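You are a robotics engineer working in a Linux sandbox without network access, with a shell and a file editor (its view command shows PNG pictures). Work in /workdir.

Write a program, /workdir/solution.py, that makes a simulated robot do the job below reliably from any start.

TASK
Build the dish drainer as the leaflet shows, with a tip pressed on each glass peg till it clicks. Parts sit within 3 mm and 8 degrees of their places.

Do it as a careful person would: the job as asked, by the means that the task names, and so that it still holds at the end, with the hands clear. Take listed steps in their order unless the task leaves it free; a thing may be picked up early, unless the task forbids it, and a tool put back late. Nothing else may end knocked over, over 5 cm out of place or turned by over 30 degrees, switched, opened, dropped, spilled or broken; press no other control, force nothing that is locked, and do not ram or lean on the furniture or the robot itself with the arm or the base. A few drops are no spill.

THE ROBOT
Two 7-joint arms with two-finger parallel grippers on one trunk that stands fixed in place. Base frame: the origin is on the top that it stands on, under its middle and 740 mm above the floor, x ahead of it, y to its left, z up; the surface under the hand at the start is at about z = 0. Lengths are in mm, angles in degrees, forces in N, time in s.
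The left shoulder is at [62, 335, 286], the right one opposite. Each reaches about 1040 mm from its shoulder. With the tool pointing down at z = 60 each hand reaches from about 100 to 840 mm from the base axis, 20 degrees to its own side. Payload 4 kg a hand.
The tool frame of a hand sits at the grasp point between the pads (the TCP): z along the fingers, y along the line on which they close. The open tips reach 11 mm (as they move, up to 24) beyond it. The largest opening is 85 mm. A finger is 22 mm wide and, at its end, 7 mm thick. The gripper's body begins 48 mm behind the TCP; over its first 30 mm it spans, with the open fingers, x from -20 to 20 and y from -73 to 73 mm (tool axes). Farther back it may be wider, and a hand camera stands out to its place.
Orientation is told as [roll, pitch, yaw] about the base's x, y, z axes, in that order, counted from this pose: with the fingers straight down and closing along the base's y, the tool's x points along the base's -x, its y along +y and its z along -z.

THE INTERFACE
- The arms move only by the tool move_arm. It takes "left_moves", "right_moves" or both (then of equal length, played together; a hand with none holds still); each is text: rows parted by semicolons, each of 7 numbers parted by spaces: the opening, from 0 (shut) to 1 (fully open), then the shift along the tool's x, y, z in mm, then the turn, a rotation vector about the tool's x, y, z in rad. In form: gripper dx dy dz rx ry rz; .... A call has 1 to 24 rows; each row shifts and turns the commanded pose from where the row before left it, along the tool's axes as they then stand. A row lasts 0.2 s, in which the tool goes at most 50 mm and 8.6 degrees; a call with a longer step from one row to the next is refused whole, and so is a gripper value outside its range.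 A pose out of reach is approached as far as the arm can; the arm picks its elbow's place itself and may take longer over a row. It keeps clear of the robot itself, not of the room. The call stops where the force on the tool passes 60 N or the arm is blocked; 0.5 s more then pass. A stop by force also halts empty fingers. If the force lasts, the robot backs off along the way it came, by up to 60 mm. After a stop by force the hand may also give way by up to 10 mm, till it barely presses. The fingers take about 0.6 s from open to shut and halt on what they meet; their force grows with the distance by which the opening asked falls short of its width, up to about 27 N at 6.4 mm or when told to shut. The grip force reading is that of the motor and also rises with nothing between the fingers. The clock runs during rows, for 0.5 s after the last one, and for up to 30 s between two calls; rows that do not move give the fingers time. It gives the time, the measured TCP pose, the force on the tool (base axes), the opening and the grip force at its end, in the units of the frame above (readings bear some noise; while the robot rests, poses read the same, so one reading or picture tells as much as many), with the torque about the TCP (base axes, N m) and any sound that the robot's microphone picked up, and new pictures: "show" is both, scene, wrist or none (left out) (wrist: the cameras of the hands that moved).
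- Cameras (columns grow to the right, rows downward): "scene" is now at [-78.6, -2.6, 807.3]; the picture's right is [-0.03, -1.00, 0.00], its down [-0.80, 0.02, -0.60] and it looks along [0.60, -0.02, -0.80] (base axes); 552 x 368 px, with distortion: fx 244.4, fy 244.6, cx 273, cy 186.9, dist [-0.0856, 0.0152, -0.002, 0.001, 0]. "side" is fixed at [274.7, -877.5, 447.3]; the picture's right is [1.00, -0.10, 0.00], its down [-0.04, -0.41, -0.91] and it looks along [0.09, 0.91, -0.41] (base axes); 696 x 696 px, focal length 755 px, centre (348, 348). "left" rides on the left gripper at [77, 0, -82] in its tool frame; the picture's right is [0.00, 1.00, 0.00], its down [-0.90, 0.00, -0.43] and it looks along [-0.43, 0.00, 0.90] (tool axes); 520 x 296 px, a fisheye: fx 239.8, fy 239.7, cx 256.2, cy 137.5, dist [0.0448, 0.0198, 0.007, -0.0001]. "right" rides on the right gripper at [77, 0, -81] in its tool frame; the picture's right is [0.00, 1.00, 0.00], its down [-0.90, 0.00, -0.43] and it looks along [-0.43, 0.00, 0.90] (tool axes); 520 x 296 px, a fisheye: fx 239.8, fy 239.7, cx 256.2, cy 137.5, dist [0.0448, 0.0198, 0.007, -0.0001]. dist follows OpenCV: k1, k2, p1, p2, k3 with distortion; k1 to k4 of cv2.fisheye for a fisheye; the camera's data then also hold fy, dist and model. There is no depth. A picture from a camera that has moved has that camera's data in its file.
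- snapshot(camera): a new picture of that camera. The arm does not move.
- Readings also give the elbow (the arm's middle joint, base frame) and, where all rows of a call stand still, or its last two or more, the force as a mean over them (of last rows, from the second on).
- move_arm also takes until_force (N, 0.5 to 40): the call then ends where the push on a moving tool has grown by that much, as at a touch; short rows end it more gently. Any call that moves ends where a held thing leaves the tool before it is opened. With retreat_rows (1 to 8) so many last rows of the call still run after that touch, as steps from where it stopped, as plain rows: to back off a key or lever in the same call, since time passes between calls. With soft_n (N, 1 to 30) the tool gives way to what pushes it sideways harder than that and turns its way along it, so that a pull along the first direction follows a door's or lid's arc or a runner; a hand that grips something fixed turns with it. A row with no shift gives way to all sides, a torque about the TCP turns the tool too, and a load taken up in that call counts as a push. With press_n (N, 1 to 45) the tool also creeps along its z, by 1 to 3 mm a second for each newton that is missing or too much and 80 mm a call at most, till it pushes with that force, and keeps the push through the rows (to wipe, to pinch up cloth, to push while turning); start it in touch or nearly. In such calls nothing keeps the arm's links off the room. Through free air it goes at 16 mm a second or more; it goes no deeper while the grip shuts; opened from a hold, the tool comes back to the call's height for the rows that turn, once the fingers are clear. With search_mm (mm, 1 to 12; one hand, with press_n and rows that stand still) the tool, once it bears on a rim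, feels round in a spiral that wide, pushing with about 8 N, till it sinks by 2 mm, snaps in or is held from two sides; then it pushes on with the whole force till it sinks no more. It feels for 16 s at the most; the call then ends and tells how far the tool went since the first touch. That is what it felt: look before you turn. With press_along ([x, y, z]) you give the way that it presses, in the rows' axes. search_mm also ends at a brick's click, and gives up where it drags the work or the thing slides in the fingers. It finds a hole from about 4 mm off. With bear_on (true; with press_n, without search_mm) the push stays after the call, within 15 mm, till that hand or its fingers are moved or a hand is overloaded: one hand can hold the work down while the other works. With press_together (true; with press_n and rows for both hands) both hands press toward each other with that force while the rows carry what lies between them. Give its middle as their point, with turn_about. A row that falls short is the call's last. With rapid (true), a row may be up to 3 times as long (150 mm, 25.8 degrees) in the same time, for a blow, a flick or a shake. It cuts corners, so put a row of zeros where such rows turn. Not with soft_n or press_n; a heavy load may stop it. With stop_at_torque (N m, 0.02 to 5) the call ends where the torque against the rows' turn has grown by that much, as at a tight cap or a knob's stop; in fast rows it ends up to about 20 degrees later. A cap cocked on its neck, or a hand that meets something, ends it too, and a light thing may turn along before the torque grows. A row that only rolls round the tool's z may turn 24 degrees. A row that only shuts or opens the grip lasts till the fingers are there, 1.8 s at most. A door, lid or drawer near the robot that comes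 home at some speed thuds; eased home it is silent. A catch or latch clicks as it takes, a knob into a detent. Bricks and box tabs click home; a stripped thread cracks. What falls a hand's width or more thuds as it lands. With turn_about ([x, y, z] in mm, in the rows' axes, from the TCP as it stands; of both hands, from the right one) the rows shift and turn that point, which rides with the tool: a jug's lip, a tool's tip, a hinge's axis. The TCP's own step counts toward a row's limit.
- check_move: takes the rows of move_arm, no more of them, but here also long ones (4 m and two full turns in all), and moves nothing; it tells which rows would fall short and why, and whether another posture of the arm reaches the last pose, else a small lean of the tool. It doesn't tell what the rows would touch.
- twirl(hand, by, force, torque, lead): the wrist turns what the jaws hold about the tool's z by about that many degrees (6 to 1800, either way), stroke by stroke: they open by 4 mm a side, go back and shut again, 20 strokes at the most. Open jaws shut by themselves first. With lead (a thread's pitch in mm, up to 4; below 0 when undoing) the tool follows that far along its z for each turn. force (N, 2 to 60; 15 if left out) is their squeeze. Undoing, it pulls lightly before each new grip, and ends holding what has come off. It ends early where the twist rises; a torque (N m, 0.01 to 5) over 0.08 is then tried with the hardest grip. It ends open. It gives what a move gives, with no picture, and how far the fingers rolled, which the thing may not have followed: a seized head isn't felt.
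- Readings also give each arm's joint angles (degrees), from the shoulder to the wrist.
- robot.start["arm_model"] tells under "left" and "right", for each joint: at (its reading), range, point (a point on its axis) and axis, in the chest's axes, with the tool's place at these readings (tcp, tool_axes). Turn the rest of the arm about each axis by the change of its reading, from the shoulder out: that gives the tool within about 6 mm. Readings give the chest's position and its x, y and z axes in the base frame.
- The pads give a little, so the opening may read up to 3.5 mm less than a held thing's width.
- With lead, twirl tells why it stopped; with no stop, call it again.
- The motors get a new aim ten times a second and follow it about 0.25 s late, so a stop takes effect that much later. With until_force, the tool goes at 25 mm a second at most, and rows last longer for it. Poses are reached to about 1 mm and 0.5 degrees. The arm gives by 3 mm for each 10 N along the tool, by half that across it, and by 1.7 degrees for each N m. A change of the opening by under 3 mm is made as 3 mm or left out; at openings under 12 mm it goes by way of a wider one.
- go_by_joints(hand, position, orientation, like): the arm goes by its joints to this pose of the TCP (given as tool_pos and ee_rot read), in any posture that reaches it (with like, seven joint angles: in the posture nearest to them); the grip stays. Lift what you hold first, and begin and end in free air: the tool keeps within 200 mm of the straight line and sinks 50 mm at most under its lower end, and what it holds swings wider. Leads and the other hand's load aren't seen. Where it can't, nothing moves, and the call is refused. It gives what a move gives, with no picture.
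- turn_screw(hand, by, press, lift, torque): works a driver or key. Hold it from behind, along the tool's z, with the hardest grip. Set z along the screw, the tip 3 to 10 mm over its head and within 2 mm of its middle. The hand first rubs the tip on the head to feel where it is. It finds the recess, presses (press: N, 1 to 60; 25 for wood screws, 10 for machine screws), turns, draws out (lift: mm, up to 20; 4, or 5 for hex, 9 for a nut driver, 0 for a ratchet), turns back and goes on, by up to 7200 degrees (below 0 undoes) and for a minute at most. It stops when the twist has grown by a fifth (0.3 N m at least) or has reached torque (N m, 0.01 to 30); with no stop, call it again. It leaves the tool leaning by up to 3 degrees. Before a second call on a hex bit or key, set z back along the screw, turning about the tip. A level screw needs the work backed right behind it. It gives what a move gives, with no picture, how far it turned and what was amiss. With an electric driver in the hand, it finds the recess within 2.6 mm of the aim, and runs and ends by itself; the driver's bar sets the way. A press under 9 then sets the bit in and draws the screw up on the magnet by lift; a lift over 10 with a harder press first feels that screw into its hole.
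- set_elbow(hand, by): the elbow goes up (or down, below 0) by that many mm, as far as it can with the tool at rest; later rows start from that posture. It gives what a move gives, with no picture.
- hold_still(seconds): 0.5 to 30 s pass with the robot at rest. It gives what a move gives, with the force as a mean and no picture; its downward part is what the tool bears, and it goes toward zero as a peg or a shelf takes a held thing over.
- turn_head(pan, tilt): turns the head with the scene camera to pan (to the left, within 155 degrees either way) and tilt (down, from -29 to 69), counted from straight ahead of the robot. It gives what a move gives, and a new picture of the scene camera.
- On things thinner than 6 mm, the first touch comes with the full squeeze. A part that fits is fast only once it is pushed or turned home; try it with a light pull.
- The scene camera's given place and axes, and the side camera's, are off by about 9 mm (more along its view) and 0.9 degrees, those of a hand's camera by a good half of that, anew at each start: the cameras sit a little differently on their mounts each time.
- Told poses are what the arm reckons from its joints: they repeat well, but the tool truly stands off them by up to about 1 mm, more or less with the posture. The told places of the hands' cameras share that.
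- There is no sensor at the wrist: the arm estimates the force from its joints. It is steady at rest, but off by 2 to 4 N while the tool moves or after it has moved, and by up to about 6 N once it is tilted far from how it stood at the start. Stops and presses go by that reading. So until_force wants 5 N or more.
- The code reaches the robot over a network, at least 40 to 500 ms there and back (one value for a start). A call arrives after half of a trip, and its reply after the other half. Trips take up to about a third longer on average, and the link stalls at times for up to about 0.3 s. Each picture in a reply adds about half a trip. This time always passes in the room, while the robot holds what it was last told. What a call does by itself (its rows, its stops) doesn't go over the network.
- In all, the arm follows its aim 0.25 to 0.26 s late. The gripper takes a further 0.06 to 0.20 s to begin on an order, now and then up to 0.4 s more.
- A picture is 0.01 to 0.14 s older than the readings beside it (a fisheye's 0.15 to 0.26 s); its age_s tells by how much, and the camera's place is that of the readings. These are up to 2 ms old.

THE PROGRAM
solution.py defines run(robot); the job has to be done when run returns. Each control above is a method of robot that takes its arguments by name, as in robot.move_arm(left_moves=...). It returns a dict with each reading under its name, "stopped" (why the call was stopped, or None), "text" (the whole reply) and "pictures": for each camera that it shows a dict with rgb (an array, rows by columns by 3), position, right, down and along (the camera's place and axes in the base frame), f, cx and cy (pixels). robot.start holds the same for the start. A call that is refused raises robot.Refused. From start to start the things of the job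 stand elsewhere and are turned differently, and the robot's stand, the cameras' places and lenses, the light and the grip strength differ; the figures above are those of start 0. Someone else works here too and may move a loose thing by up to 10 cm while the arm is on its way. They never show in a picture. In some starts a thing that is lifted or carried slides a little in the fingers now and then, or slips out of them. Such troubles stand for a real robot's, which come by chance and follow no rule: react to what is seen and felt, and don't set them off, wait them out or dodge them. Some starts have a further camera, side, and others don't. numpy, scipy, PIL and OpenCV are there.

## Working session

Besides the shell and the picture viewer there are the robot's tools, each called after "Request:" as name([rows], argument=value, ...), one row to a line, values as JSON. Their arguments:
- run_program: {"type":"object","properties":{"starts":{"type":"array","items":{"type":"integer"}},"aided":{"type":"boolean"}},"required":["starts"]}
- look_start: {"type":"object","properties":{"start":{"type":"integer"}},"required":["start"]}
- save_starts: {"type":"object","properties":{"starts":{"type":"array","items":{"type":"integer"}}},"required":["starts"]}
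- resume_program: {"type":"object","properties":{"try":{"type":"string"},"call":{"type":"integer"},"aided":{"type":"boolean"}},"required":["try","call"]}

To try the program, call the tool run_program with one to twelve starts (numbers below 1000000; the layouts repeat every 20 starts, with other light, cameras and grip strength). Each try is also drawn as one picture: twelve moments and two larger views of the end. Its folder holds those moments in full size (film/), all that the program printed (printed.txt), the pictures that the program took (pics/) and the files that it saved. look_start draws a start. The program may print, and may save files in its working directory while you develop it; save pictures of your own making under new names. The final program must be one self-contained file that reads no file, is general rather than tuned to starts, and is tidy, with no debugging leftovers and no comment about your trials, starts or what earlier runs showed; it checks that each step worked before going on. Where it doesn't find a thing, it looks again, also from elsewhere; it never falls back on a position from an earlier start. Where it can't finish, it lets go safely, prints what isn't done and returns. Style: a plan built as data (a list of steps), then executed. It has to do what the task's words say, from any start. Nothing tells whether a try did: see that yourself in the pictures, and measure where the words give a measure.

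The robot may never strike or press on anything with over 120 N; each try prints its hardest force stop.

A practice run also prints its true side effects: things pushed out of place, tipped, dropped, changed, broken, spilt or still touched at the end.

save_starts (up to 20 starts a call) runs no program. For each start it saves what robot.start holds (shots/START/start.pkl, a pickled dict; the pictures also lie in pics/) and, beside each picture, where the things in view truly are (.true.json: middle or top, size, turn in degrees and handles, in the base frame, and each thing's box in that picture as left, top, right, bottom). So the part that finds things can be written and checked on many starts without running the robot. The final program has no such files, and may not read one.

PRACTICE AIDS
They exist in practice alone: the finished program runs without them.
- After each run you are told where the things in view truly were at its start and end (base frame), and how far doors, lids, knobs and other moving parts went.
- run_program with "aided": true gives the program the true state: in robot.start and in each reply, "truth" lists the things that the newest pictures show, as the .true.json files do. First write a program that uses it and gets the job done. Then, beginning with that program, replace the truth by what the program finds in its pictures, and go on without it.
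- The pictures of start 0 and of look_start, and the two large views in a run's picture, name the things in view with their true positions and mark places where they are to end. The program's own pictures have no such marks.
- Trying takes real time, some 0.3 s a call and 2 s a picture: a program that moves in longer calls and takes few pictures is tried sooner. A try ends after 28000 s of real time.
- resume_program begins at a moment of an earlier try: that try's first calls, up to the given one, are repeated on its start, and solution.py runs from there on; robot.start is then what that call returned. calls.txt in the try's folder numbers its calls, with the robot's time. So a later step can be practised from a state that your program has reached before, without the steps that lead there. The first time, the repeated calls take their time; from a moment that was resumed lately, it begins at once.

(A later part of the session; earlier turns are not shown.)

Request:
run_program(starts=[60,62,63,66,72,75], aided=true)

```text
start 60: the program ran to its end; ended at 374 s after 136 calls; force stops 0; side effects: none; picture: runs/024_start60/film.png
truly, at the start (base frame, mm): bamboo rail middle [180.0, 143.0, 11.0], turned 85.0 degrees; bamboo rail middle [292.0, 308.0, 22.0], turned -90.0 degrees; plate hoop middle [415.0, 392.0, 60.0], turned -90.0 degrees; plate hoop middle [415.0, 358.0, 60.0], turned -90.0 degrees; plate hoop middle [415.0, 324.0, 60.0], turned -90.0 degrees; plate hoop middle [415.0, 290.0, 60.0], turned -90.0 degrees; plate hoop middle [415.0, 256.0, 60.0], turned -90.0 degrees; plate hoop middle [415.0, 222.0, 60.0], turned -90.0 degrees; glass peg middle [463.0, -190.0, 60.0], turned -90.0 degrees; glass peg middle [463.0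, -237.0, 60.0], turned -90.0 degrees; glass peg middle [463.0, -284.0, 60.0], turned -90.0 degrees; glass peg middle [463.0, -331.0, 60.0], turned -90.0 degrees; glass peg middle [463.0, -378.0, 60.0], turned -90.0 degrees; cutlery pot middle [372.0, -249.0, 50.0], turned -94.0 degrees; pot divider middle [358.0, -335.0, 58.0], turned -90.0 degrees; peg tip middle [239.0, -427.0, 8.0], turned 2.0 degrees
truly, at the end (base frame, mm): bamboo rail middle [180.0, 143.0, 11.0], turned 85.0 degrees; bamboo rail middle [292.0, 308.0, 22.0], turned -90.0 degrees; plate hoop middle [415.0, 392.0, 60.0], turned -90.0 degrees; plate hoop middle [415.0, 358.0, 60.0], turned -90.0 degrees; plate hoop middle [415.0, 324.0, 60.0], turned -90.0 degrees; plate hoop middle [415.0, 290.0, 60.0], turned -90.0 degrees; plate hoop middle [415.0, 256.0, 60.0], turned -90.0 degrees; plate hoop middle [415.0, 222.0, 60.0], turned -90.0 degrees; glass peg middle [463.0, -190.0, 60.0], turned -90.0 degrees; glass peg middle [463.0, -237.0, 60.0], turned -90.0 degrees; glass peg middle [463.0, -284.0, 60.0], turned -90.0 degrees; glass peg middle [463.0, -331.0, 60.0], turned -90.0 degrees; glass peg middle [463.0, -378.0, 60.0], turned -90.0 degrees; cutlery pot middle [356.0, -102.0, 60.0], turned -90.0 degrees; pot divider middle [376.0, 52.0, 25.0], turned -90.0 degrees; peg tip middle [239.0, -427.0, 8.0], turned 2.0 degrees
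divider: dropped
RESULT False

start 62: the program ran to its end; ended at 289 s after 110 calls; force stops 0; side effects: none; picture: runs/024_start62/film.png
truly, at the start (base frame, mm): bamboo rail middle [100.0, 199.0, 18.0], turned -12.0 degrees; bamboo rail middle [242.0, 308.0, 22.0], turned -90.0 degrees; plate hoop middle [365.0, 392.0, 60.0], turned -90.0 degrees; plate hoop middle [365.0, 358.0, 60.0], turned -90.0 degrees; plate hoop middle [365.0, 324.0, 60.0], turned -90.0 degrees; plate hoop middle [365.0, 290.0, 60.0], turned -90.0 degrees; plate hoop middle [365.0, 256.0, 60.0], turned -90.0 degrees; plate hoop middle [365.0, 222.0, 60.0], turned -90.0 degrees; glass peg middle [413.0, -190.0, 60.0], turned -90.0 degrees; glass peg middle [413.0, -237.0, 60.0], turned -90.0 degrees; glass peg middle [413.0, -284.0, 60.0], turned -90.0 degrees; glass peg middle [413.0, -331.0, 60.0], turned -90.0 degrees; glass peg middle [413.0, -378.0, 60.0], turned -90.0 degrees; cutlery pot middle [295.0, -221.0, 50.0], turned 177.0 degrees; pot divider middle [308.0, -335.0, 58.0], turned -90.0 degrees; peg tip middle [192.0, -14.0, 21.0], turned 66.0 degrees
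truly, at the end (base frame, mm): bamboo rail middle [100.0, 199.0, 18.0], turned -12.0 degrees; bamboo rail middle [242.0, 308.0, 22.0], turned -90.0 degrees; plate hoop middle [365.0, 392.0, 60.0], turned -90.0 degrees; plate hoop middle [365.0, 358.0, 60.0], turned -90.0 degrees; plate hoop middle [365.0, 324.0, 60.0], turned -90.0 degrees; plate hoop middle [365.0, 290.0, 60.0], turned -90.0 degrees; plate hoop middle [365.0, 256.0, 60.0], turned -90.0 degrees; plate hoop middle [365.0, 222.0, 60.0], turned -90.0 degrees; glass peg middle [413.0, -190.0, 60.0], turned -90.0 degrees; glass peg middle [413.0, -237.0, 60.0], turned -90.0 degrees; glass peg middle [413.0, -284.0, 60.0], turned -90.0 degrees; glass peg middle [413.0, -331.0, 60.0], turned -90.0 degrees; glass peg middle [413.0, -378.0, 60.0], turned -90.0 degrees; cutlery pot middle [306.0, -102.0, 60.0], turned -90.0 degrees; pot divider middle [326.0, 51.0, 25.0], turned -89.0 degrees; peg tip middle [192.0, -14.0, 21.0], turned 66.0 degrees
divider: dropped
RESULT False

start 63: the program ran to its end; ended at 260 s after 94 calls; force stops 0; side effects: none; picture: runs/024_start63/film.png
truly, at the start (base frame, mm): bamboo rail middle [153.0, 609.0, 11.0], turned -76.0 degrees; bamboo rail middle [296.0, 571.0, 22.0], turned -109.0 degrees; plate hoop middle [415.0, 642.0, 60.0], turned -90.0 degrees; plate hoop middle [415.0, 607.0, 60.0], turned -90.0 degrees; plate hoop middle [415.0, 573.0, 60.0], turned -90.0 degrees; plate hoop middle [415.0, 539.0, 60.0], turned -90.0 degrees; plate hoop middle [415.0, 505.0, 60.0], turned -90.0 degrees; plate hoop middle [415.0, 471.0, 60.0], turned -90.0 degrees; glass peg middle [463.0, 60.0, 60.0], turned -90.0 degrees; glass peg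 middle [463.0, 13.0, 60.0], turned -90.0 degrees; glass peg middle [463.0, -34.0, 60.0], turned -90.0 degrees; glass peg middle [463.0, -81.0, 60.0], turned -90.0 degrees; glass peg middle [463.0, -128.0, 60.0], turned -90.0 degrees; cutlery pot middle [369.0, -9.0, 50.0], turned 92.0 degrees; pot divider middle [358.0, -85.0, 58.0], turned -90.0 degrees; peg tip middle [227.0, -86.0, 21.0], turned -97.0 degrees
truly, at the end (base frame, mm): bamboo rail middle [153.0, 609.0, 11.0], turned -76.0 degrees; bamboo rail middle [296.0, 571.0, 22.0], turned -109.0 degrees; plate hoop middle [415.0, 641.0, 60.0], turned -90.0 degrees; plate hoop middle [415.0, 607.0, 60.0], turned -90.0 degrees; plate hoop middle [415.0, 573.0, 60.0], turned -90.0 degrees; plate hoop middle [415.0, 539.0, 60.0], turned -90.0 degrees; plate hoop middle [415.0, 505.0, 60.0], turned -90.0 degrees; plate hoop middle [415.0, 471.0, 60.0], turned -90.0 degrees; glass peg middle [463.0, 60.0, 60.0], turned -90.0 degrees; glass peg middle [463.0, 13.0, 60.0], turned -90.0 degrees; glass peg middle [463.0, -34.0, 60.0], turned -90.0 degrees; glass peg middle [463.0, -81.0, 60.0], turned -90.0 degrees; glass peg middle [463.0, -128.0, 60.0], turned -90.0 degrees; cutlery pot middle [356.0, 148.0, 60.0], turned 90.0 degrees; pot divider middle [355.0, 147.0, 72.0], turned -90.0 degrees; peg tip middle [227.0, -86.0, 21.0], turned -97.0 degrees
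divider: dropped
RESULT True

start 66: the program ran to its end; ended at 317 s after 118 calls; force stops 0; side effects: none; picture: runs/024_start66/film.png
truly, at the start (base frame, mm): bamboo rail middle [185.0, 303.0, 18.0], turned -117.0 degrees; bamboo rail middle [292.0, 358.0, 22.0], turned -90.0 degrees; plate hoop middle [415.0, 442.0, 60.0], turned -90.0 degrees; plate hoop middle [415.0, 408.0, 60.0], turned -90.0 degrees; plate hoop middle [415.0, 374.0, 60.0], turned -90.0 degrees; plate hoop middle [415.0, 340.0, 60.0], turned -90.0 degrees; plate hoop middle [415.0, 306.0, 60.0], turned -90.0 degrees; plate hoop middle [415.0, 272.0, 60.0], turned -90.0 degrees; glass peg middle [463.0, -140.0, 60.0], turned -90.0 degrees; glass peg middle [463.0, -187.0, 60.0], turned -90.0 degrees; glass peg middle [463.0, -234.0, 60.0], turned -90.0 degrees; glass peg middle [463.0, -281.0, 60.0], turned -90.0 degrees; glass peg middle [463.0, -328.0, 60.0], turned -90.0 degrees; cutlery pot middle [358.0, -175.0, 50.0], turned -90.0 degrees; pot divider middle [358.0, -285.0, 58.0], turned -90.0 degrees; peg tip middle [235.0, 96.0, 21.0], turned -32.0 degrees
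truly, at the end (base frame, mm): bamboo rail middle [185.0, 303.0, 18.0], turned -117.0 degrees; bamboo rail middle [292.0, 358.0, 22.0], turned -90.0 degrees; plate hoop middle [415.0, 442.0, 60.0], turned -90.0 degrees; plate hoop middle [415.0, 408.0, 60.0], turned -90.0 degrees; plate hoop middle [415.0, 374.0, 60.0], turned -90.0 degrees; plate hoop middle [415.0, 340.0, 60.0], turned -90.0 degrees; plate hoop middle [415.0, 306.0, 60.0], turned -90.0 degrees; plate hoop middle [415.0, 272.0, 60.0], turned -90.0 degrees; glass peg middle [463.0, -140.0, 60.0], turned -90.0 degrees; glass peg middle [463.0, -187.0, 60.0], turned -90.0 degrees; glass peg middle [463.0, -234.0, 60.0], turned -90.0 degrees; glass peg middle [463.0, -281.0, 60.0], turned -90.0 degrees; glass peg middle [463.0, -328.0, 60.0], turned -90.0 degrees; cutlery pot middle [356.0, -52.0, 60.0], turned -90.0 degrees; pot divider middle [355.0, -52.0, 72.0], turned 90.0 degrees; peg tip middle [235.0, 96.0, 21.0], turned -32.0 degrees
pot: the cutlery pot slipped out of the right hand
divider: dropped
divider: the pot divider slipped out of the left hand
RESULT True

start 72: the program ran to its end; ended at 372 s after 139 calls; force stops 0; side effects: none; picture: runs/024_start72/film.png
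truly, at the start (base frame, mm): bamboo rail middle [182.0, 155.0, 19.0], turned 46.0 degrees; bamboo rail middle [292.0, 158.0, 22.0], turned -90.0 degrees; plate hoop middle [415.0, 242.0, 60.0], turned -90.0 degrees; plate hoop middle [415.0, 208.0, 60.0], turned -90.0 degrees; plate hoop middle [415.0, 174.0, 60.0], turned -90.0 degrees; plate hoop middle [415.0, 140.0, 60.0], turned -90.0 degrees; plate hoop middle [415.0, 106.0, 60.0], turned -90.0 degrees; plate hoop middle [415.0, 72.0, 60.0], turned -90.0 degrees; glass peg middle [463.0, -340.0, 60.0], turned -90.0 degrees; glass peg middle [463.0, -387.0, 60.0], turned -90.0 degrees; glass peg middle [463.0, -434.0, 60.0], turned -90.0 degrees; glass peg middle [463.0, -481.0, 60.0], turned -90.0 degrees; glass peg middle [463.0, -528.0, 60.0], turned -90.0 degrees; cutlery pot middle [305.0, -452.0, 50.0], turned 7.0 degrees; pot divider middle [358.0, -485.0, 58.0], turned -90.0 degrees; peg tip middle [158.0, -372.0, 10.0], turned -169.0 degrees
truly, at the end (base frame, mm): bamboo rail middle [182.0, 155.0, 19.0], turned 46.0 degrees; bamboo rail middle [292.0, 158.0, 22.0], turned -90.0 degrees; plate hoop middle [415.0, 242.0, 60.0], turned -90.0 degrees; plate hoop middle [415.0, 208.0, 60.0], turned -90.0 degrees; plate hoop middle [415.0, 174.0, 60.0], turned -90.0 degrees; plate hoop middle [415.0, 140.0, 60.0], turned -90.0 degrees; plate hoop middle [415.0, 106.0, 60.0], turned -90.0 degrees; plate hoop middle [415.0, 72.0, 60.0], turned -90.0 degrees; glass peg middle [463.0, -340.0, 60.0], turned -90.0 degrees; glass peg middle [463.0, -387.0, 60.0], turned -90.0 degrees; glass peg middle [463.0, -434.0, 60.0], turned -90.0 degrees; glass peg middle [463.0, -481.0, 60.0], turned -90.0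 degrees; glass peg middle [463.0, -528.0, 60.0], turned -90.0 degrees; cutlery pot middle [356.0, -252.0, 60.0], turned 90.0 degrees; pot divider middle [346.0, -97.0, 25.0], turned 0.0 degrees; peg tip middle [158.0, -372.0, 10.0], turned -169.0 degrees
pot: things are not as they were last seen round the cutlery pot
divider: dropped
divider: things are not as they were last seen round the pot divider
RESULT False

start 75: the program ran to its end; ended at 570 s after 207 calls; force stops 0; side effects: none; picture: runs/024_start75/film.png
truly, at the start (base frame, mm): bamboo rail middle [193.0, 360.0, 19.0], turned -119.0 degrees; bamboo rail middle [315.0, 478.0, 22.0], turned 99.0 degrees; plate hoop middle [415.0, 492.0, 60.0], turned -90.0 degrees; plate hoop middle [415.0, 458.0, 60.0], turned -90.0 degrees; plate hoop middle [415.0, 424.0, 60.0], turned -90.0 degrees; plate hoop middle [415.0, 390.0, 60.0], turned -90.0 degrees; plate hoop middle [415.0, 356.0, 60.0], turned -90.0 degrees; plate hoop middle [415.0, 322.0, 60.0], turned -90.0 degrees; glass peg middle [463.0, -90.0, 60.0], turned -90.0 degrees; glass peg middle [463.0, -137.0, 60.0], turned -90.0 degrees; glass peg middle [463.0, -184.0, 60.0], turned -90.0 degrees; glass peg middle [463.0, -231.0, 60.0], turned -90.0 degrees; glass peg middle [463.0, -278.0, 60.0], turned -90.0 degrees; cutlery pot middle [381.0, -161.0, 50.0], turned -91.0 degrees; pot divider middle [358.0, -235.0, 58.0], turned -90.0 degrees; peg tip middle [175.0, -14.0, 10.0], turned 125.0 degrees
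truly, at the end (base frame, mm): bamboo rail middle [193.0, 360.0, 19.0], turned -119.0 degrees; bamboo rail middle [315.0, 478.0, 22.0], turned 99.0 degrees; plate hoop middle [415.0, 492.0, 60.0], turned -90.0 degrees; plate hoop middle [415.0, 458.0, 60.0], turned -90.0 degrees; plate hoop middle [415.0, 424.0, 60.0], turned -90.0 degrees; plate hoop middle [415.0, 390.0, 60.0], turned -90.0 degrees; plate hoop middle [415.0, 356.0, 60.0], turned -90.0 degrees; plate hoop middle [415.0, 322.0, 60.0], turned -90.0 degrees; glass peg middle [463.0, -90.0, 60.0], turned -90.0 degrees; glass peg middle [463.0, -137.0, 60.0], turned -90.0 degrees; glass peg middle [463.0, -184.0, 60.0], turned -90.0 degrees; glass peg middle [463.0, -231.0, 60.0], turned -90.0 degrees; glass peg middle [463.0, -278.0, 60.0], turned -90.0 degrees; cutlery pot middle [355.0, -2.0, 60.0], turned -90.0 degrees; pot divider middle [347.0, 182.0, 25.0], turned -91.0 degrees; peg tip middle [175.0, -14.0, 10.0], turned 125.0 degrees
divider: dropped
divider: the left arm was stopped: stopped in row 3 (left hand): the arm was blocked (forearm on something outside); the commanded pose is now the measured one
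divider: no hand gets at a pot divider
divider: the left arm was stopped: stopped in row 3 (left hand): the arm was blocked (forearm on something outside); the commanded pose is now the measured one
divider: things are not as they were last seen round the pot divider
divider: no hand gets at a pot divider
RESULT False
```

```bash
cd /workdir && ls && ls runs | tail -20 && wc -l src/*.py && cat exp/flat.py && cat mk.sh mkfinal.py
```

```text
ba.py
bak
big1.pkl
big2.pkl
crop.py
dev.py
dl.sh
e1.py
e16.py
e17.py
e18.py
e19.py
e20.py
e21.py
e22.py
ed.py
exp
lg.sh
m1.pkl
meas.py
mk.sh
mkfinal.py
mont.py
o1.pkl
o1.txt
o2.pkl
o2.txt
orth.py
pg.py
pics
pk.py
rp.py
runs
shots
show.py
solution.py
src
start0
stat.py
sv.py
t20.py
t21.py
t22.py
t23.py
t24.py
t25.py
t26.py
t27.py
t28.py
t30.py
t31.py
t32.py
t33.py
t34.py
t35.py
t36.py
t37.py
t38.py
t39.py
t40.py
t41.py
t42.py
t43.py
t44.py
t45.py
t46.py
t47.py
t48.py
t49.py
t50.py
t51.py
t52.py
t53.py
t60.py
t61.py
t62.py
t63.py
tiphyp.pkl
tipset.pkl
tipset.py
tl.sh
top.log
tr.py
v
zv.py
022_start318
022_start319
023_start400
023_start401
023_start402
023_start403
023_start408
023_start410
023_start413
023_start414
023_start425
023_start427
023_start432
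023_start436
024_start60
024_start62
024_start63
024_start66
024_start72
024_start75
   225 src/a_geometry.py
   103 src/b_models.py
    95 src/b_parts.py
    16 src/b_plan.py
   192 src/c_vision.py
   231 src/d_arm.py
   517 src/e_scene.py
   215 src/f_paths.py
   192 src/g_looking.py
   108 src/h_choosing.py
   268 src/i_handling.py
   139 src/j_job.py
   105 src/z_dev.py
  2406 total

# ---- flat divider test
_rng=np.random.default_rng(abs(_START)); _D=dict(n=0); _LOG['limit']=900
@_wrap(Handler,'take')
def _(old,s,job):
    old(s,job); a=job.pick.arm
    if job.part.kind is not DIVIDER or not job.part.standing or job.part.slot or _D.get('done'): return
    _D['done']=True
    up=raised(a.aim,45); to=(job.place.path[1][0]-up)[:3,3]*(1,1,0)
    a.glide(up,shift(*to*_rng.uniform(0.25,0.6)+(_rng.uniform(-40,10),0,0))@up)
    say('DROP',(a.T@a.load.T)[:3,3].round())
    a.grip(a.opening+8); a.play(np.zeros((6,6))); a.glide(raised(a.aim,25)); a.grip(0)
    raise Slipped('dropped')
@_wrap(Scene,'update')
def _(old,s,view,*a,**k):
    r=old(s,view,*a,**k)
    tr=[f"{t['name'].split()[-1]}{[int(x) for x in t['centre']]}t{t['tilt']}" for t in s.rig.reading.get('truth') or [] if t['name'] in ('pot divider',) and t['tilt']>8]
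    if tr!=_LOG.get('tr') and tr: say('    truth',*tr)
    _LOG['tr']=tr or _LOG.get('tr'); return r
def _run(robot):
    b=Builder(robot); b.lookout.search=lambda *a,_s=b.lookout.search,**k:_s(*a,**dict(k,limit=8 if b.scene.lost_near is not None else 0 if b.scene.loose(POT) else 3)); b.lookout.prepare()
    SL={s.name:s for s in PLAN}; b.scene.lost_near=None; b.carry_out(SL['pot']); b.carry_out(SL['divider']); print('RESULT',b.done(SL['divider']))
    b.finish()
#!/bin/bash
# mk.sh [extra files]: builds solution.py with the development hooks
cd /workdir; for f in src/[a-y]_*.py; do cat $f; echo; echo; done > solution.py; cat src/z_dev.py "$@" >> solution.py; python3 -c "
import time;t=time.time();exec(compile(open('solution.py').read(),'s','exec'));_print('ok',round(time.time()-t,2),[(k.name,len(k.grasps),len(k.hull),len(k.skin)) for k in KINDS])"
import glob
parts=[open(f).read().strip('\n') for f in sorted(glob.glob('src/[a-y]_*.py'))]
open('solution.py','w').write('\n\n\n'.join(parts)+'\n')
```

```bash
cd /workdir && cp -r src bak/src_m0 && cat src/h_choosing.py src/i_handling.py
```

```text
# ---------------------------------------------------------------- choosing a hand and a grasp

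Job = namedtuple("Job", "part grasp pick place cost tries", defaults=(0,))
STANDOFF, LIFT, HOVER, RETREAT = 45.0, 40.0, 14.0, 40.0


def workable(T):
    """Whether the fingers point downward enough and close on a fairly level line."""
    return T[2, 2] < -0.45 and abs(T[2, 1]) < 0.45


def takings(part, grasp):
    return [Option([(backed(T, STANDOFF), grasp.opening), (T, grasp.opening), (T, grasp.width),
                    (raised(T, LIFT), grasp.width)], 3 * abs(T[2, 1]))
            for T in (part.T @ symmetry @ grasp.T for symmetry in part.kind.symmetries) if workable(T)]


def puttings(kind, goals, depth, tool, grasp):
    """The ways to the goals for a part that is held with the tool at this pose in its frame."""
    return [Option([(raised(T, depth + HOVER), grasp.width), (T, grasp.width), (T, grasp.opening),
                    (backed(T, RETREAT), grasp.opening)], 3 * abs(T[2, 1]))
            for T in (goal @ symmetry @ tool for goal in goals for symmetry in kind.symmetries) if workable(T)]


class Chooser:
    def __init__(self, rig, scene, mover):
        self.rig, self.scene, self.mover = rig, scene, mover
        self.staged = []

    def missed(self, T):
        """Whether a grasp like this one has failed lately."""
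        return any(np.linalg.norm(T[:3, 3] - miss[:3, 3]) < 8 and T[:3, 2] @ miss[:3, 2] > 0.98
                   and abs(T[:3, 1] @ miss[:3, 1]) > 0.93 for miss in self.scene.misses[-3:])

    def job(self, part, goals, depth, steep=False):
        """The cheapest way to take a part, if need be from nearly over its top, and bring it to one of the goals."""
        best, solids = None, self.scene.obstacles(without=[part])
        for grasp in (grasp for grasp in part.kind.grasps if not steep or grasp.T[2, 2] < -0.85):
            if best and grasp.cost > best.grasp.cost + 0.25 * best.cost - 0.2:
                break
            takes, puts = takings(part, grasp), puttings(part.kind, goals, depth, grasp.T, grasp)
            takes = puts and roomy([take for take in takes if not self.missed(take.path[1][0])], solids)
            puts = takes and roomy(puts, solids)
            for arm in self.rig.arms if puts else ():
                pick = self.mover.reach(arm, takes, arm.joints)
                place = pick and self.mover.reach(arm, puts, pick.joints[-1])
                if place:
                    cost = grasp.cost + pick.cost + place.cost + self.mover.changeover(arm)
                    if best is None or cost < best.cost:
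                        best = Job(part, grasp, pick, place, cost)
        return best

    def fitting(self, part, slot):
        return self.job(part, [self.scene.goal(slot)], slot.depth, steep=slot.clicks)

    def putting(self, arm, goals, depth):
        """The cheapest way to bring what an arm already holds to one of the goals, or None."""
        puts = puttings(arm.load.kind, goals, depth, inverse(arm.load.T), arm.job.grasp)
        return self.mover.reach(arm, roomy(puts, self.scene.obstacles()), arm.joints)

    def free_places(self, part, rest, slot=None):
        """A few poses near the tray's middle where a part has room to lie this way, and to be taken again;
        given a slot, to be taken straight to that."""
        kind, solids = part.kind, self.scene.obstacles(without=[part])
        hull, margins = carry(rest, kind.hull), level_grid((-14, 15), (-14, 15), 0, 7).reshape(-1, 3)
        outline = thinned((thinned(hull * (1, 1, 0), 4)[:, None] + margins).reshape(-1, 3), 3)
        spots = sorted(level_grid((-280, 70), (-378, 380), 0, 30).reshape(-1, 3),
                       key=lambda spot: np.linalg.norm(spot - (-30, RAIL_Y, 0)))
        yaws = [0] if kind.round and abs(rest[2, 2]) > 0.9 else [90, 270, 0, 180]

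        def free():
            for spot, yaw in itertools.product(spots, yaws):
                T = self.scene.kit.T @ shift(*spot) @ turn(Z, yaw)
                if np.linalg.norm(T[:2, 3] - part.middle[:2]) > 25 and self.level(carry(T, outline), solids):
                    T[2, 3] = ground_under(T[None, :3, 3], solids)[0] - hull[:, 2].min()
                    yield T @ rest

        def handy(T):
            return self.fitting(Part.lying(kind, T), slot) if slot else self.can_right(kind, T, solids)

        return list(itertools.islice(filter(handy, itertools.islice(free(), 80 if slot else 40)), 6))

    @staticmethod
    def level(outline, solids):
        grounds = (ground_under(points, solids) for points in (outline[::20], outline))
        return all(np.ptp(ground) < 1.5 and ground.max() < TRAY_FLOOR + 2 for ground in grounds)

    def can_right(self, kind, T, solids):
        """Whether a part at this pose stands upright, or could be taken so as to turn it toward that."""
        righted = UPRIGHT if T[2, 2] > -0.5 else turn(Y, 90)
        grasps = [grasp for grasp in kind.grasps
                  if any(workable(righted @ symmetry @ grasp.T) for symmetry in kind.symmetries)]
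        takes = (roomy(takings(Part.lying(kind, T), grasp), solids, 0.3) for grasp in grasps)
        return T[2, 2] > 0.9 or any(self.mover.reach(arm, options, arm.joints)
                                    for options in itertools.islice(filter(None, takes), 3) for arm in self.rig.arms)

    def staging(self, parts, slot):
        """A way to set one of the parts down as, or else where, it is easier to take to a slot; or None."""
        for rest, part in itertools.product(slot.kind.handy, parts):
            moved_before = any(np.linalg.norm(part.middle[:2] - spot) < 20 for spot in self.staged)
            if moved_before and rest[2, 2] < part.T[2, 2] + 0.5:
                continue
            for onward in (None,) if rest[2, 2] > 0.9 or slot.clicks else (slot, None):
                job = self.job(part, self.free_places(part, rest, onward), 0)
                if job:
                    self.staged.append(carry(job.place.path[1][0] @ inverse(job.grasp.T), part.kind.middle)[:2])
                    return job
        return None
# ---------------------------------------------------------------- taking, fitting and releasing

TOUCH = 7
# Spots round its aim, across and along the fingers' closing line, at which a part is tried in turn.
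PECKS = [(0, 0), (0, 0), (-1.2, 0), (1.2, 0), (0, 1.2), (0, -1.2), (-2.4, 0), (2.4, 0), (0, 2.4), (0, -2.4),
         (-1.8, 1.8), (-1.8, -1.8), (1.8, 1.8), (1.8, -1.8)]
# The same for the divider: across and along its narrow slit, and degrees by which it is turned.
SLIT_PECKS = ([(0, 0, 0)] + [(across, 0, yaw) for yaw in (0, 1.2, -1.2) for across in (0, 0.6, -0.6, 1.2, -1.2)]
              + [(across, 0, 0) for across in (1.8, -1.8, 2.4, -2.4)]
              + [(across, along, 0) for along in (3, -3) for across in (0, 0.7, -0.7)])
# A tip between the fingers looks this much farther from the camera than it is.
TIP_LEAD = 0.6
# How a part may have slid in the fingers: mm downward, and mm by which its far end has swung.
SLIDES = [(0, 0), (5, 0), (10, 0), (0, 6), (0, -6), (0, 13), (0, -13)]


def beside(arm, goal, across, along, yaw=0):
    line = unit((goal if arm.load.kind is DIVIDER else arm.T)[:3, 1] * (1, 1, 0))
    return shift(*across * np.cross(line, Z) + along * line) @ goal @ turn(Z, yaw)


def poised(arm, goal, height):
    """The tool's pose that holds its load so high over a goal. A slight tilt is left as it is."""
    now = arm.aim @ arm.load.T
    T = arm.load.kind.nearest(goal, now) @ shift(z=height)
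    if gap_between(now, T)[1] < min(0.7, 55 / arm.load.kind.size):
        T[:3, :3] = now[:3, :3]
    return T @ inverse(arm.load.T)


def height_over(arm, goal):
    return carry(inverse(goal) @ arm.T, arm.load.T[:3, 3])[2]


def lower(arm, goal, height, step, force=TOUCH):
    """Lowers the load toward a height over its goal till it bears. Returns the height that it gets to."""
    arm.glide(poised(arm, goal, height), step=step, until_force=force)
    arm.check_load()
    return height_over(arm, goal)


def peck(arm, goal, depth, into):
    """Feels gently how far the load starts into a slot of this depth."""
    height = lower(arm, goal, depth + 3, 1.2)
    return depth - (height if height > depth + 4.5 else lower(arm, goal, depth - into, 1))


def hook(arm, goal, depth, into):
    """Dips one corner of the pot into its fence, draws it into the fence's corner and rights it there.
    Returns how far it then is in."""
    def tool(aside, height, lean):
        corner = POT.hull.min(0)
        T = goal @ shift(*corner + (aside, aside, height)) @ turn(X, 6 * lean) @ turn(Y, -4 * lean) @ shift(*-corner)
        return POT.nearest(T, arm.aim @ arm.load.T) @ inverse(arm.load.T)

    arm.glide(tool(3, depth + 4, 1), step=4)
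    if not arm.glide(tool(3, depth - 3.5, 1), step=1.5, until_force=TOUCH):
        arm.glide(tool(-1.5, depth - 3.5, 1), tool(-1.5, depth - 3.5, 0.5), tool(-1.5, depth - 3.5, 0), step=1.5)
        arm.glide(tool(-1, depth - into - 2, 0), step=1, until_force=TOUCH)
    arm.check_load()
    return depth - height_over(arm, goal)


def lift(arm, goal, height):
    """Takes the load straight up to a height over its goal."""
    arm.glide(raised(arm.aim, max(height - height_over(arm, goal), 0) + slack(arm)), step=4)
    arm.check_load()


def slack(arm):
    """How far the arm has given under its push."""
    return 0.3 * max(arm.push - 2, 0)


def press(arm, seat, limit):
    """Pushes the tool down toward a pose till a click, in stages aimed anew, since the arm gives sideways."""
    for _ in range(14):
        if arm.clicked or arm.push > limit or arm.T[2, 3] < seat[2, 3] - 5:
            return
        arm.glide(pose([*seat[:2, 3], arm.aim[2, 3] - 2], arm.aim[:3, :3]), step=1)
        arm.check_load()


class Handler:
    def __init__(self, rig, scene, mover):
        self.rig, self.scene, self.mover = rig, scene, mover

    def take(self, job):
        """Picks a part up, if a last look shows it as it was."""
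        arm, kind, grasp, planned = job.pick.arm, job.part.kind, job.grasp, job.part.T
        self.scene.misses.append(job.pick.path[1][0])
        self.mover.set_fingers(arm, grasp.opening)
        self.mover.go(job.pick)
        self.scene.update(arm.look(), job.part)
        part = next((part for part in self.scene.loose(kind) if part.lies_at(planned, 6, 12)), None)
        lost = self.scene.lost_near
        if part is None or lost is not None and np.linalg.norm(lost - part.middle) < 150:
            raise Setback(f"things are not as they were last seen round the {kind.name}")
        T = kind.nearest(part.T, planned) @ inverse(planned) @ job.pick.path[1][0]
        stopped = arm.glide(backed(T, 14), until_force=9) or arm.glide(T, step=2, until_force=9)
        stopped = stopped or gap_between(arm.T, T)[0] > 3
        if not stopped:
            arm.grip(0)
        if stopped or not -4.5 < arm.opening - grasp.width < 2:
            arm.grip(grasp.opening)
            arm.glide(backed(T, STANDOFF), step=10)
            part.lead, part.inspected = 0, False
            raise Setback(f"the fingers missed the {kind.name}")
        self.scene.misses.pop()
        self.scene.parts.remove(part)
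        along_pads = from_twist(twist_of(inverse(arm.T) @ T) * (1, 0, 1, 0, 1, 0))
        arm.load = Part.held(kind, along_pads @ inverse(grasp.T), grasp)
        arm.job, arm.held_width, arm.clicked = job._replace(part=part), arm.opening, False
        lifted = raised(arm.aim, LIFT) if part.standing else self.lifted_clear(arm)
        self.mover.expect(arm, arm.glide(lifted, step=8))

    def lifted_clear(self, arm):
        """Where to lift a part that lay about: up and, if it could catch on a standing part, away from that."""
        standing = Model.joined([TRUNK] + [part.kind.model.at(part.T) for part in self.scene.parts if part.standing])
        points, solids = carry(arm.T @ arm.load.T, thinned(arm.load.kind.hull, 4)), self.scene.obstacles()

        def room(step):
            if any(step) and hand_room([(T, arm.opening) for T in (raised(arm.aim, 3), lifted(step))], solids) < 0:
                return -np.inf
            way = [(*np.multiply(step, min(z / LIFT, 1)), z) for z in range(15, 120, 6)]
            return min(standing.clearance(np.vstack([points + offset for offset in way])).min(), 4)

        def lifted(step):
            return shift(*step, LIFT) @ arm.aim

        return lifted(max(np.multiply(SIDESTEPS, 0.4), key=room))

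    def align(self, arm, hosts=()):
        """Sets right, by one picture, where the tool, its load and the parts that are to take the load are.
        Returns the share of the load's edges that the picture confirms."""
        view, load = arm.look(), arm.load
        arm.check_load()
        self.scene.locate(view, hosts)
        arm.adopt(view)

        def try_out(part, reaches):
            view.robot[-1] = Body(part.kind.model, view.chain[:1] + part.chain)
            return agreement(fit([self.scene.sight(view, view.robot[-1:])], part.chain[:1], reaches, 2.0), 1.2), part

        before = load.T
        best = try_out(load, (6, 3, 2))
        if best[0] < (0.3 if load.kind is TIP else PRESENT):
            pinch, down = shift(z=finger_end(arm.opening) - 10), arm.T[2, :3] * (-1, 0, -1)
            slid = [shift(*mm * down) @ pinch @ turn(Y, 110 * swing / load.kind.size) @ inverse(pinch) @ before
                    for mm, swing in SLIDES if not (swing and load.kind is TIP)]
            other = max((try_out(Part.held(load.kind, T, arm.job.grasp, 4), (8, 5, 3, 2)) for T in slid),
                        key=lambda tried: tried[0])
            best = other if other[0] > max(best[0] + 0.15, 0.55) else best
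        arm.load = best[1]
        return best[0]

    def gauge(self, arm, slot):
        """Touches the load on the rim of its slot. That tells what a picture cannot: how far from the camera it is.
        Returns the spot if, instead, a hoop has found its holes there, or a part its stand."""
        goal = beside(arm, self.scene.goal(slot), 3.5 * (slot.kind is DIVIDER), 3.5)
        sunk = peck(arm, goal, slot.depth, 9)
        if sunk > 7.5 and (slot.kind is HOOP or slot.name == "stand"):
            return goal
        if sunk > 7.5:
            raise Setback(f"the {slot.kind.name} did not touch where it should")
        sight = arm.load.T[:3, 3] - arm.mount.T[:3, 3]
        arm.load = Part.held(slot.kind, shift(*sight * sunk / (arm.T[2, :3] @ sight)) @ arm.load.T, arm.job.grasp, 0.6)
        return None

    def bring_in(self, arm, slot):
        """Starts the load into its slot and, unless it is a push fit, lowers it to its seat. Returns that seat."""
        hosts = self.scene.hosts(slot)
        self.align(arm, hosts)
        lower(arm, self.scene.goal(slot), slot.depth + 7, 2)
        start = hook if slot.kind is POT else peck
        spots, entered = (SLIT_PECKS, 4) if slot.kind is DIVIDER else (PECKS, 2)
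        for attempt, (across, *rest) in enumerate(spots):
            self.align(arm, hosts)
            if attempt == (0 if slot.clicks else 1):
                goal = self.gauge(arm, slot)
                if goal is not None and self.sink(arm, slot, goal, hosts):
                    return goal
                lift(arm, self.scene.goal(slot), slot.depth + 5)
                self.align(arm, hosts)
            goal = beside(arm, self.scene.goal(slot), across + TIP_LEAD * slot.clicks, *rest)
            if start(arm, goal, slot.depth, 6) > entered and (slot.clicks or self.sink(arm, slot, goal, hosts)):
                return goal
            lift(arm, goal, slot.depth + 5)
        raise Setback(f"the {slot.kind.name} does not go in")

    def sink(self, arm, slot, goal, hosts):
        """Lowers a load that has entered its slot on to its seat, or so near that it settles there by itself."""
        for force in (9, 12):
            if lower(arm, goal, -6, 1.5, force) > SEATED - 1:
                self.align(arm, hosts)
            if height_over(arm, goal) < max(SEATED, slot.depth / 8):
                return True
        return False

    def insert(self, place, slot):
        """Fits the part in hand into its slot and lets go. Returns the part."""
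        arm = place.arm
        self.mover.go(place)
        goal = self.bring_in(arm, slot)
        if slot.clicks:
            press(arm, poised(arm, goal, 0), 26)
            if not arm.clicked and (self.align(arm) < 0.5 or height_over(arm, goal) < -SEATED
                                    or not Part(slot.kind, [Frame(arm.T @ arm.load.T)]).lies_at(goal, slot.depth, 12)):
                raise Setback(f"the {slot.kind.name} has not taken")
        fast = arm.clicked or not slot.clicks
        part = Part.in_slot(slot, self.scene.goal(slot) @ shift(z=0 if fast else max(height_over(arm, goal), 0)))
        part.fast = fast
        self.let_go(arm, part)
        return part

    def let_go(self, arm, part):
        """Takes the push off, opens and backs away from what is now this part of the scene."""
        arm.glide(raised(arm.aim, slack(arm)), step=2)
        self.scene.parts.append(part)
        arm.load = None
        arm.grip(arm.job.grasp.opening)
        self.mover.expect(arm, arm.glide(backed(arm.aim, RETREAT), step=12))

    def press_home(self, part):
        """Presses a tip that sits on its peg home with the ends of shut fingers. Returns the arm that did."""
        top = (0, 0, part.kind.hull[:, 2].max() + finger_end(0))
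        poses = [shift(*carry(self.scene.goal(part.slot), top)) @ turn(Z, yaw) @ HAND_DOWN for yaw in range(0, 360, 30)]
        options = [Option([(raised(T, 35), 0), (T, 0)], 0) for T in poses]
        reach = next(iter(self.mover.reaches(roomy(options, self.scene.obstacles(without=[part]), -1))), None)
        if reach is None:
            raise Setback(f"no hand gets at {part.slot.name}")
        arm = reach.arm
        self.mover.set_fingers(arm, 0)
        self.mover.go(reach)
        view, arm.clicked = arm.look(), False
        self.scene.locate(view, self.scene.hosts(part.slot))
        arm.adopt(view)
        seat = pose(carry(self.scene.goal(part.slot), top), arm.aim[:3, :3])
        arm.glide(raised(seat, 14), seat, step=(4, 1), until_force=TOUCH)
        press(arm, seat, 28)
        part.fast = arm.clicked or arm.push > 24 and abs(arm.T[2, 3] - seat[2, 3]) < 1.5
        self.mover.expect(arm, arm.glide(raised(seat, RETREAT), step=12))
        return arm

    def set_down(self, place):
        """Sets the part in hand down at the end of a path and lets go."""
        arm, kind = place.arm, place.arm.load.kind
        goal = place.path[1][0] @ arm.load.T
        self.mover.go(place)
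        self.align(arm)
        T = goal @ inverse(arm.load.T)
        arm.glide(raised(T, 8), raised(T, -10), step=(3, 1), until_force=6)
        arm.check_load()
        self.let_go(arm, Part.lying(kind, goal))

    def put_back(self, place, stand):
        """Returns the part in hand to a vacant stand."""
        self.mover.go(place)
        self.bring_in(place.arm, Slot("stand", stand.kind, inverse(self.scene.kit.T) @ stand.T, STAND_DEPTH))
        self.let_go(place.arm, stand)

    def abandon(self, arm):
        """Lowers the part in hand on to whatever is under it and lets go."""
        self.scene.misses.append(arm.job.pick.path[1][0])
        arm.glide(raised(arm.aim, -400), step=3, until_force=TOUCH)
        part = Part.lying(arm.load.kind, arm.T @ arm.load.T)
        self.let_go(arm, part)
        self.scene.forget(part)
```

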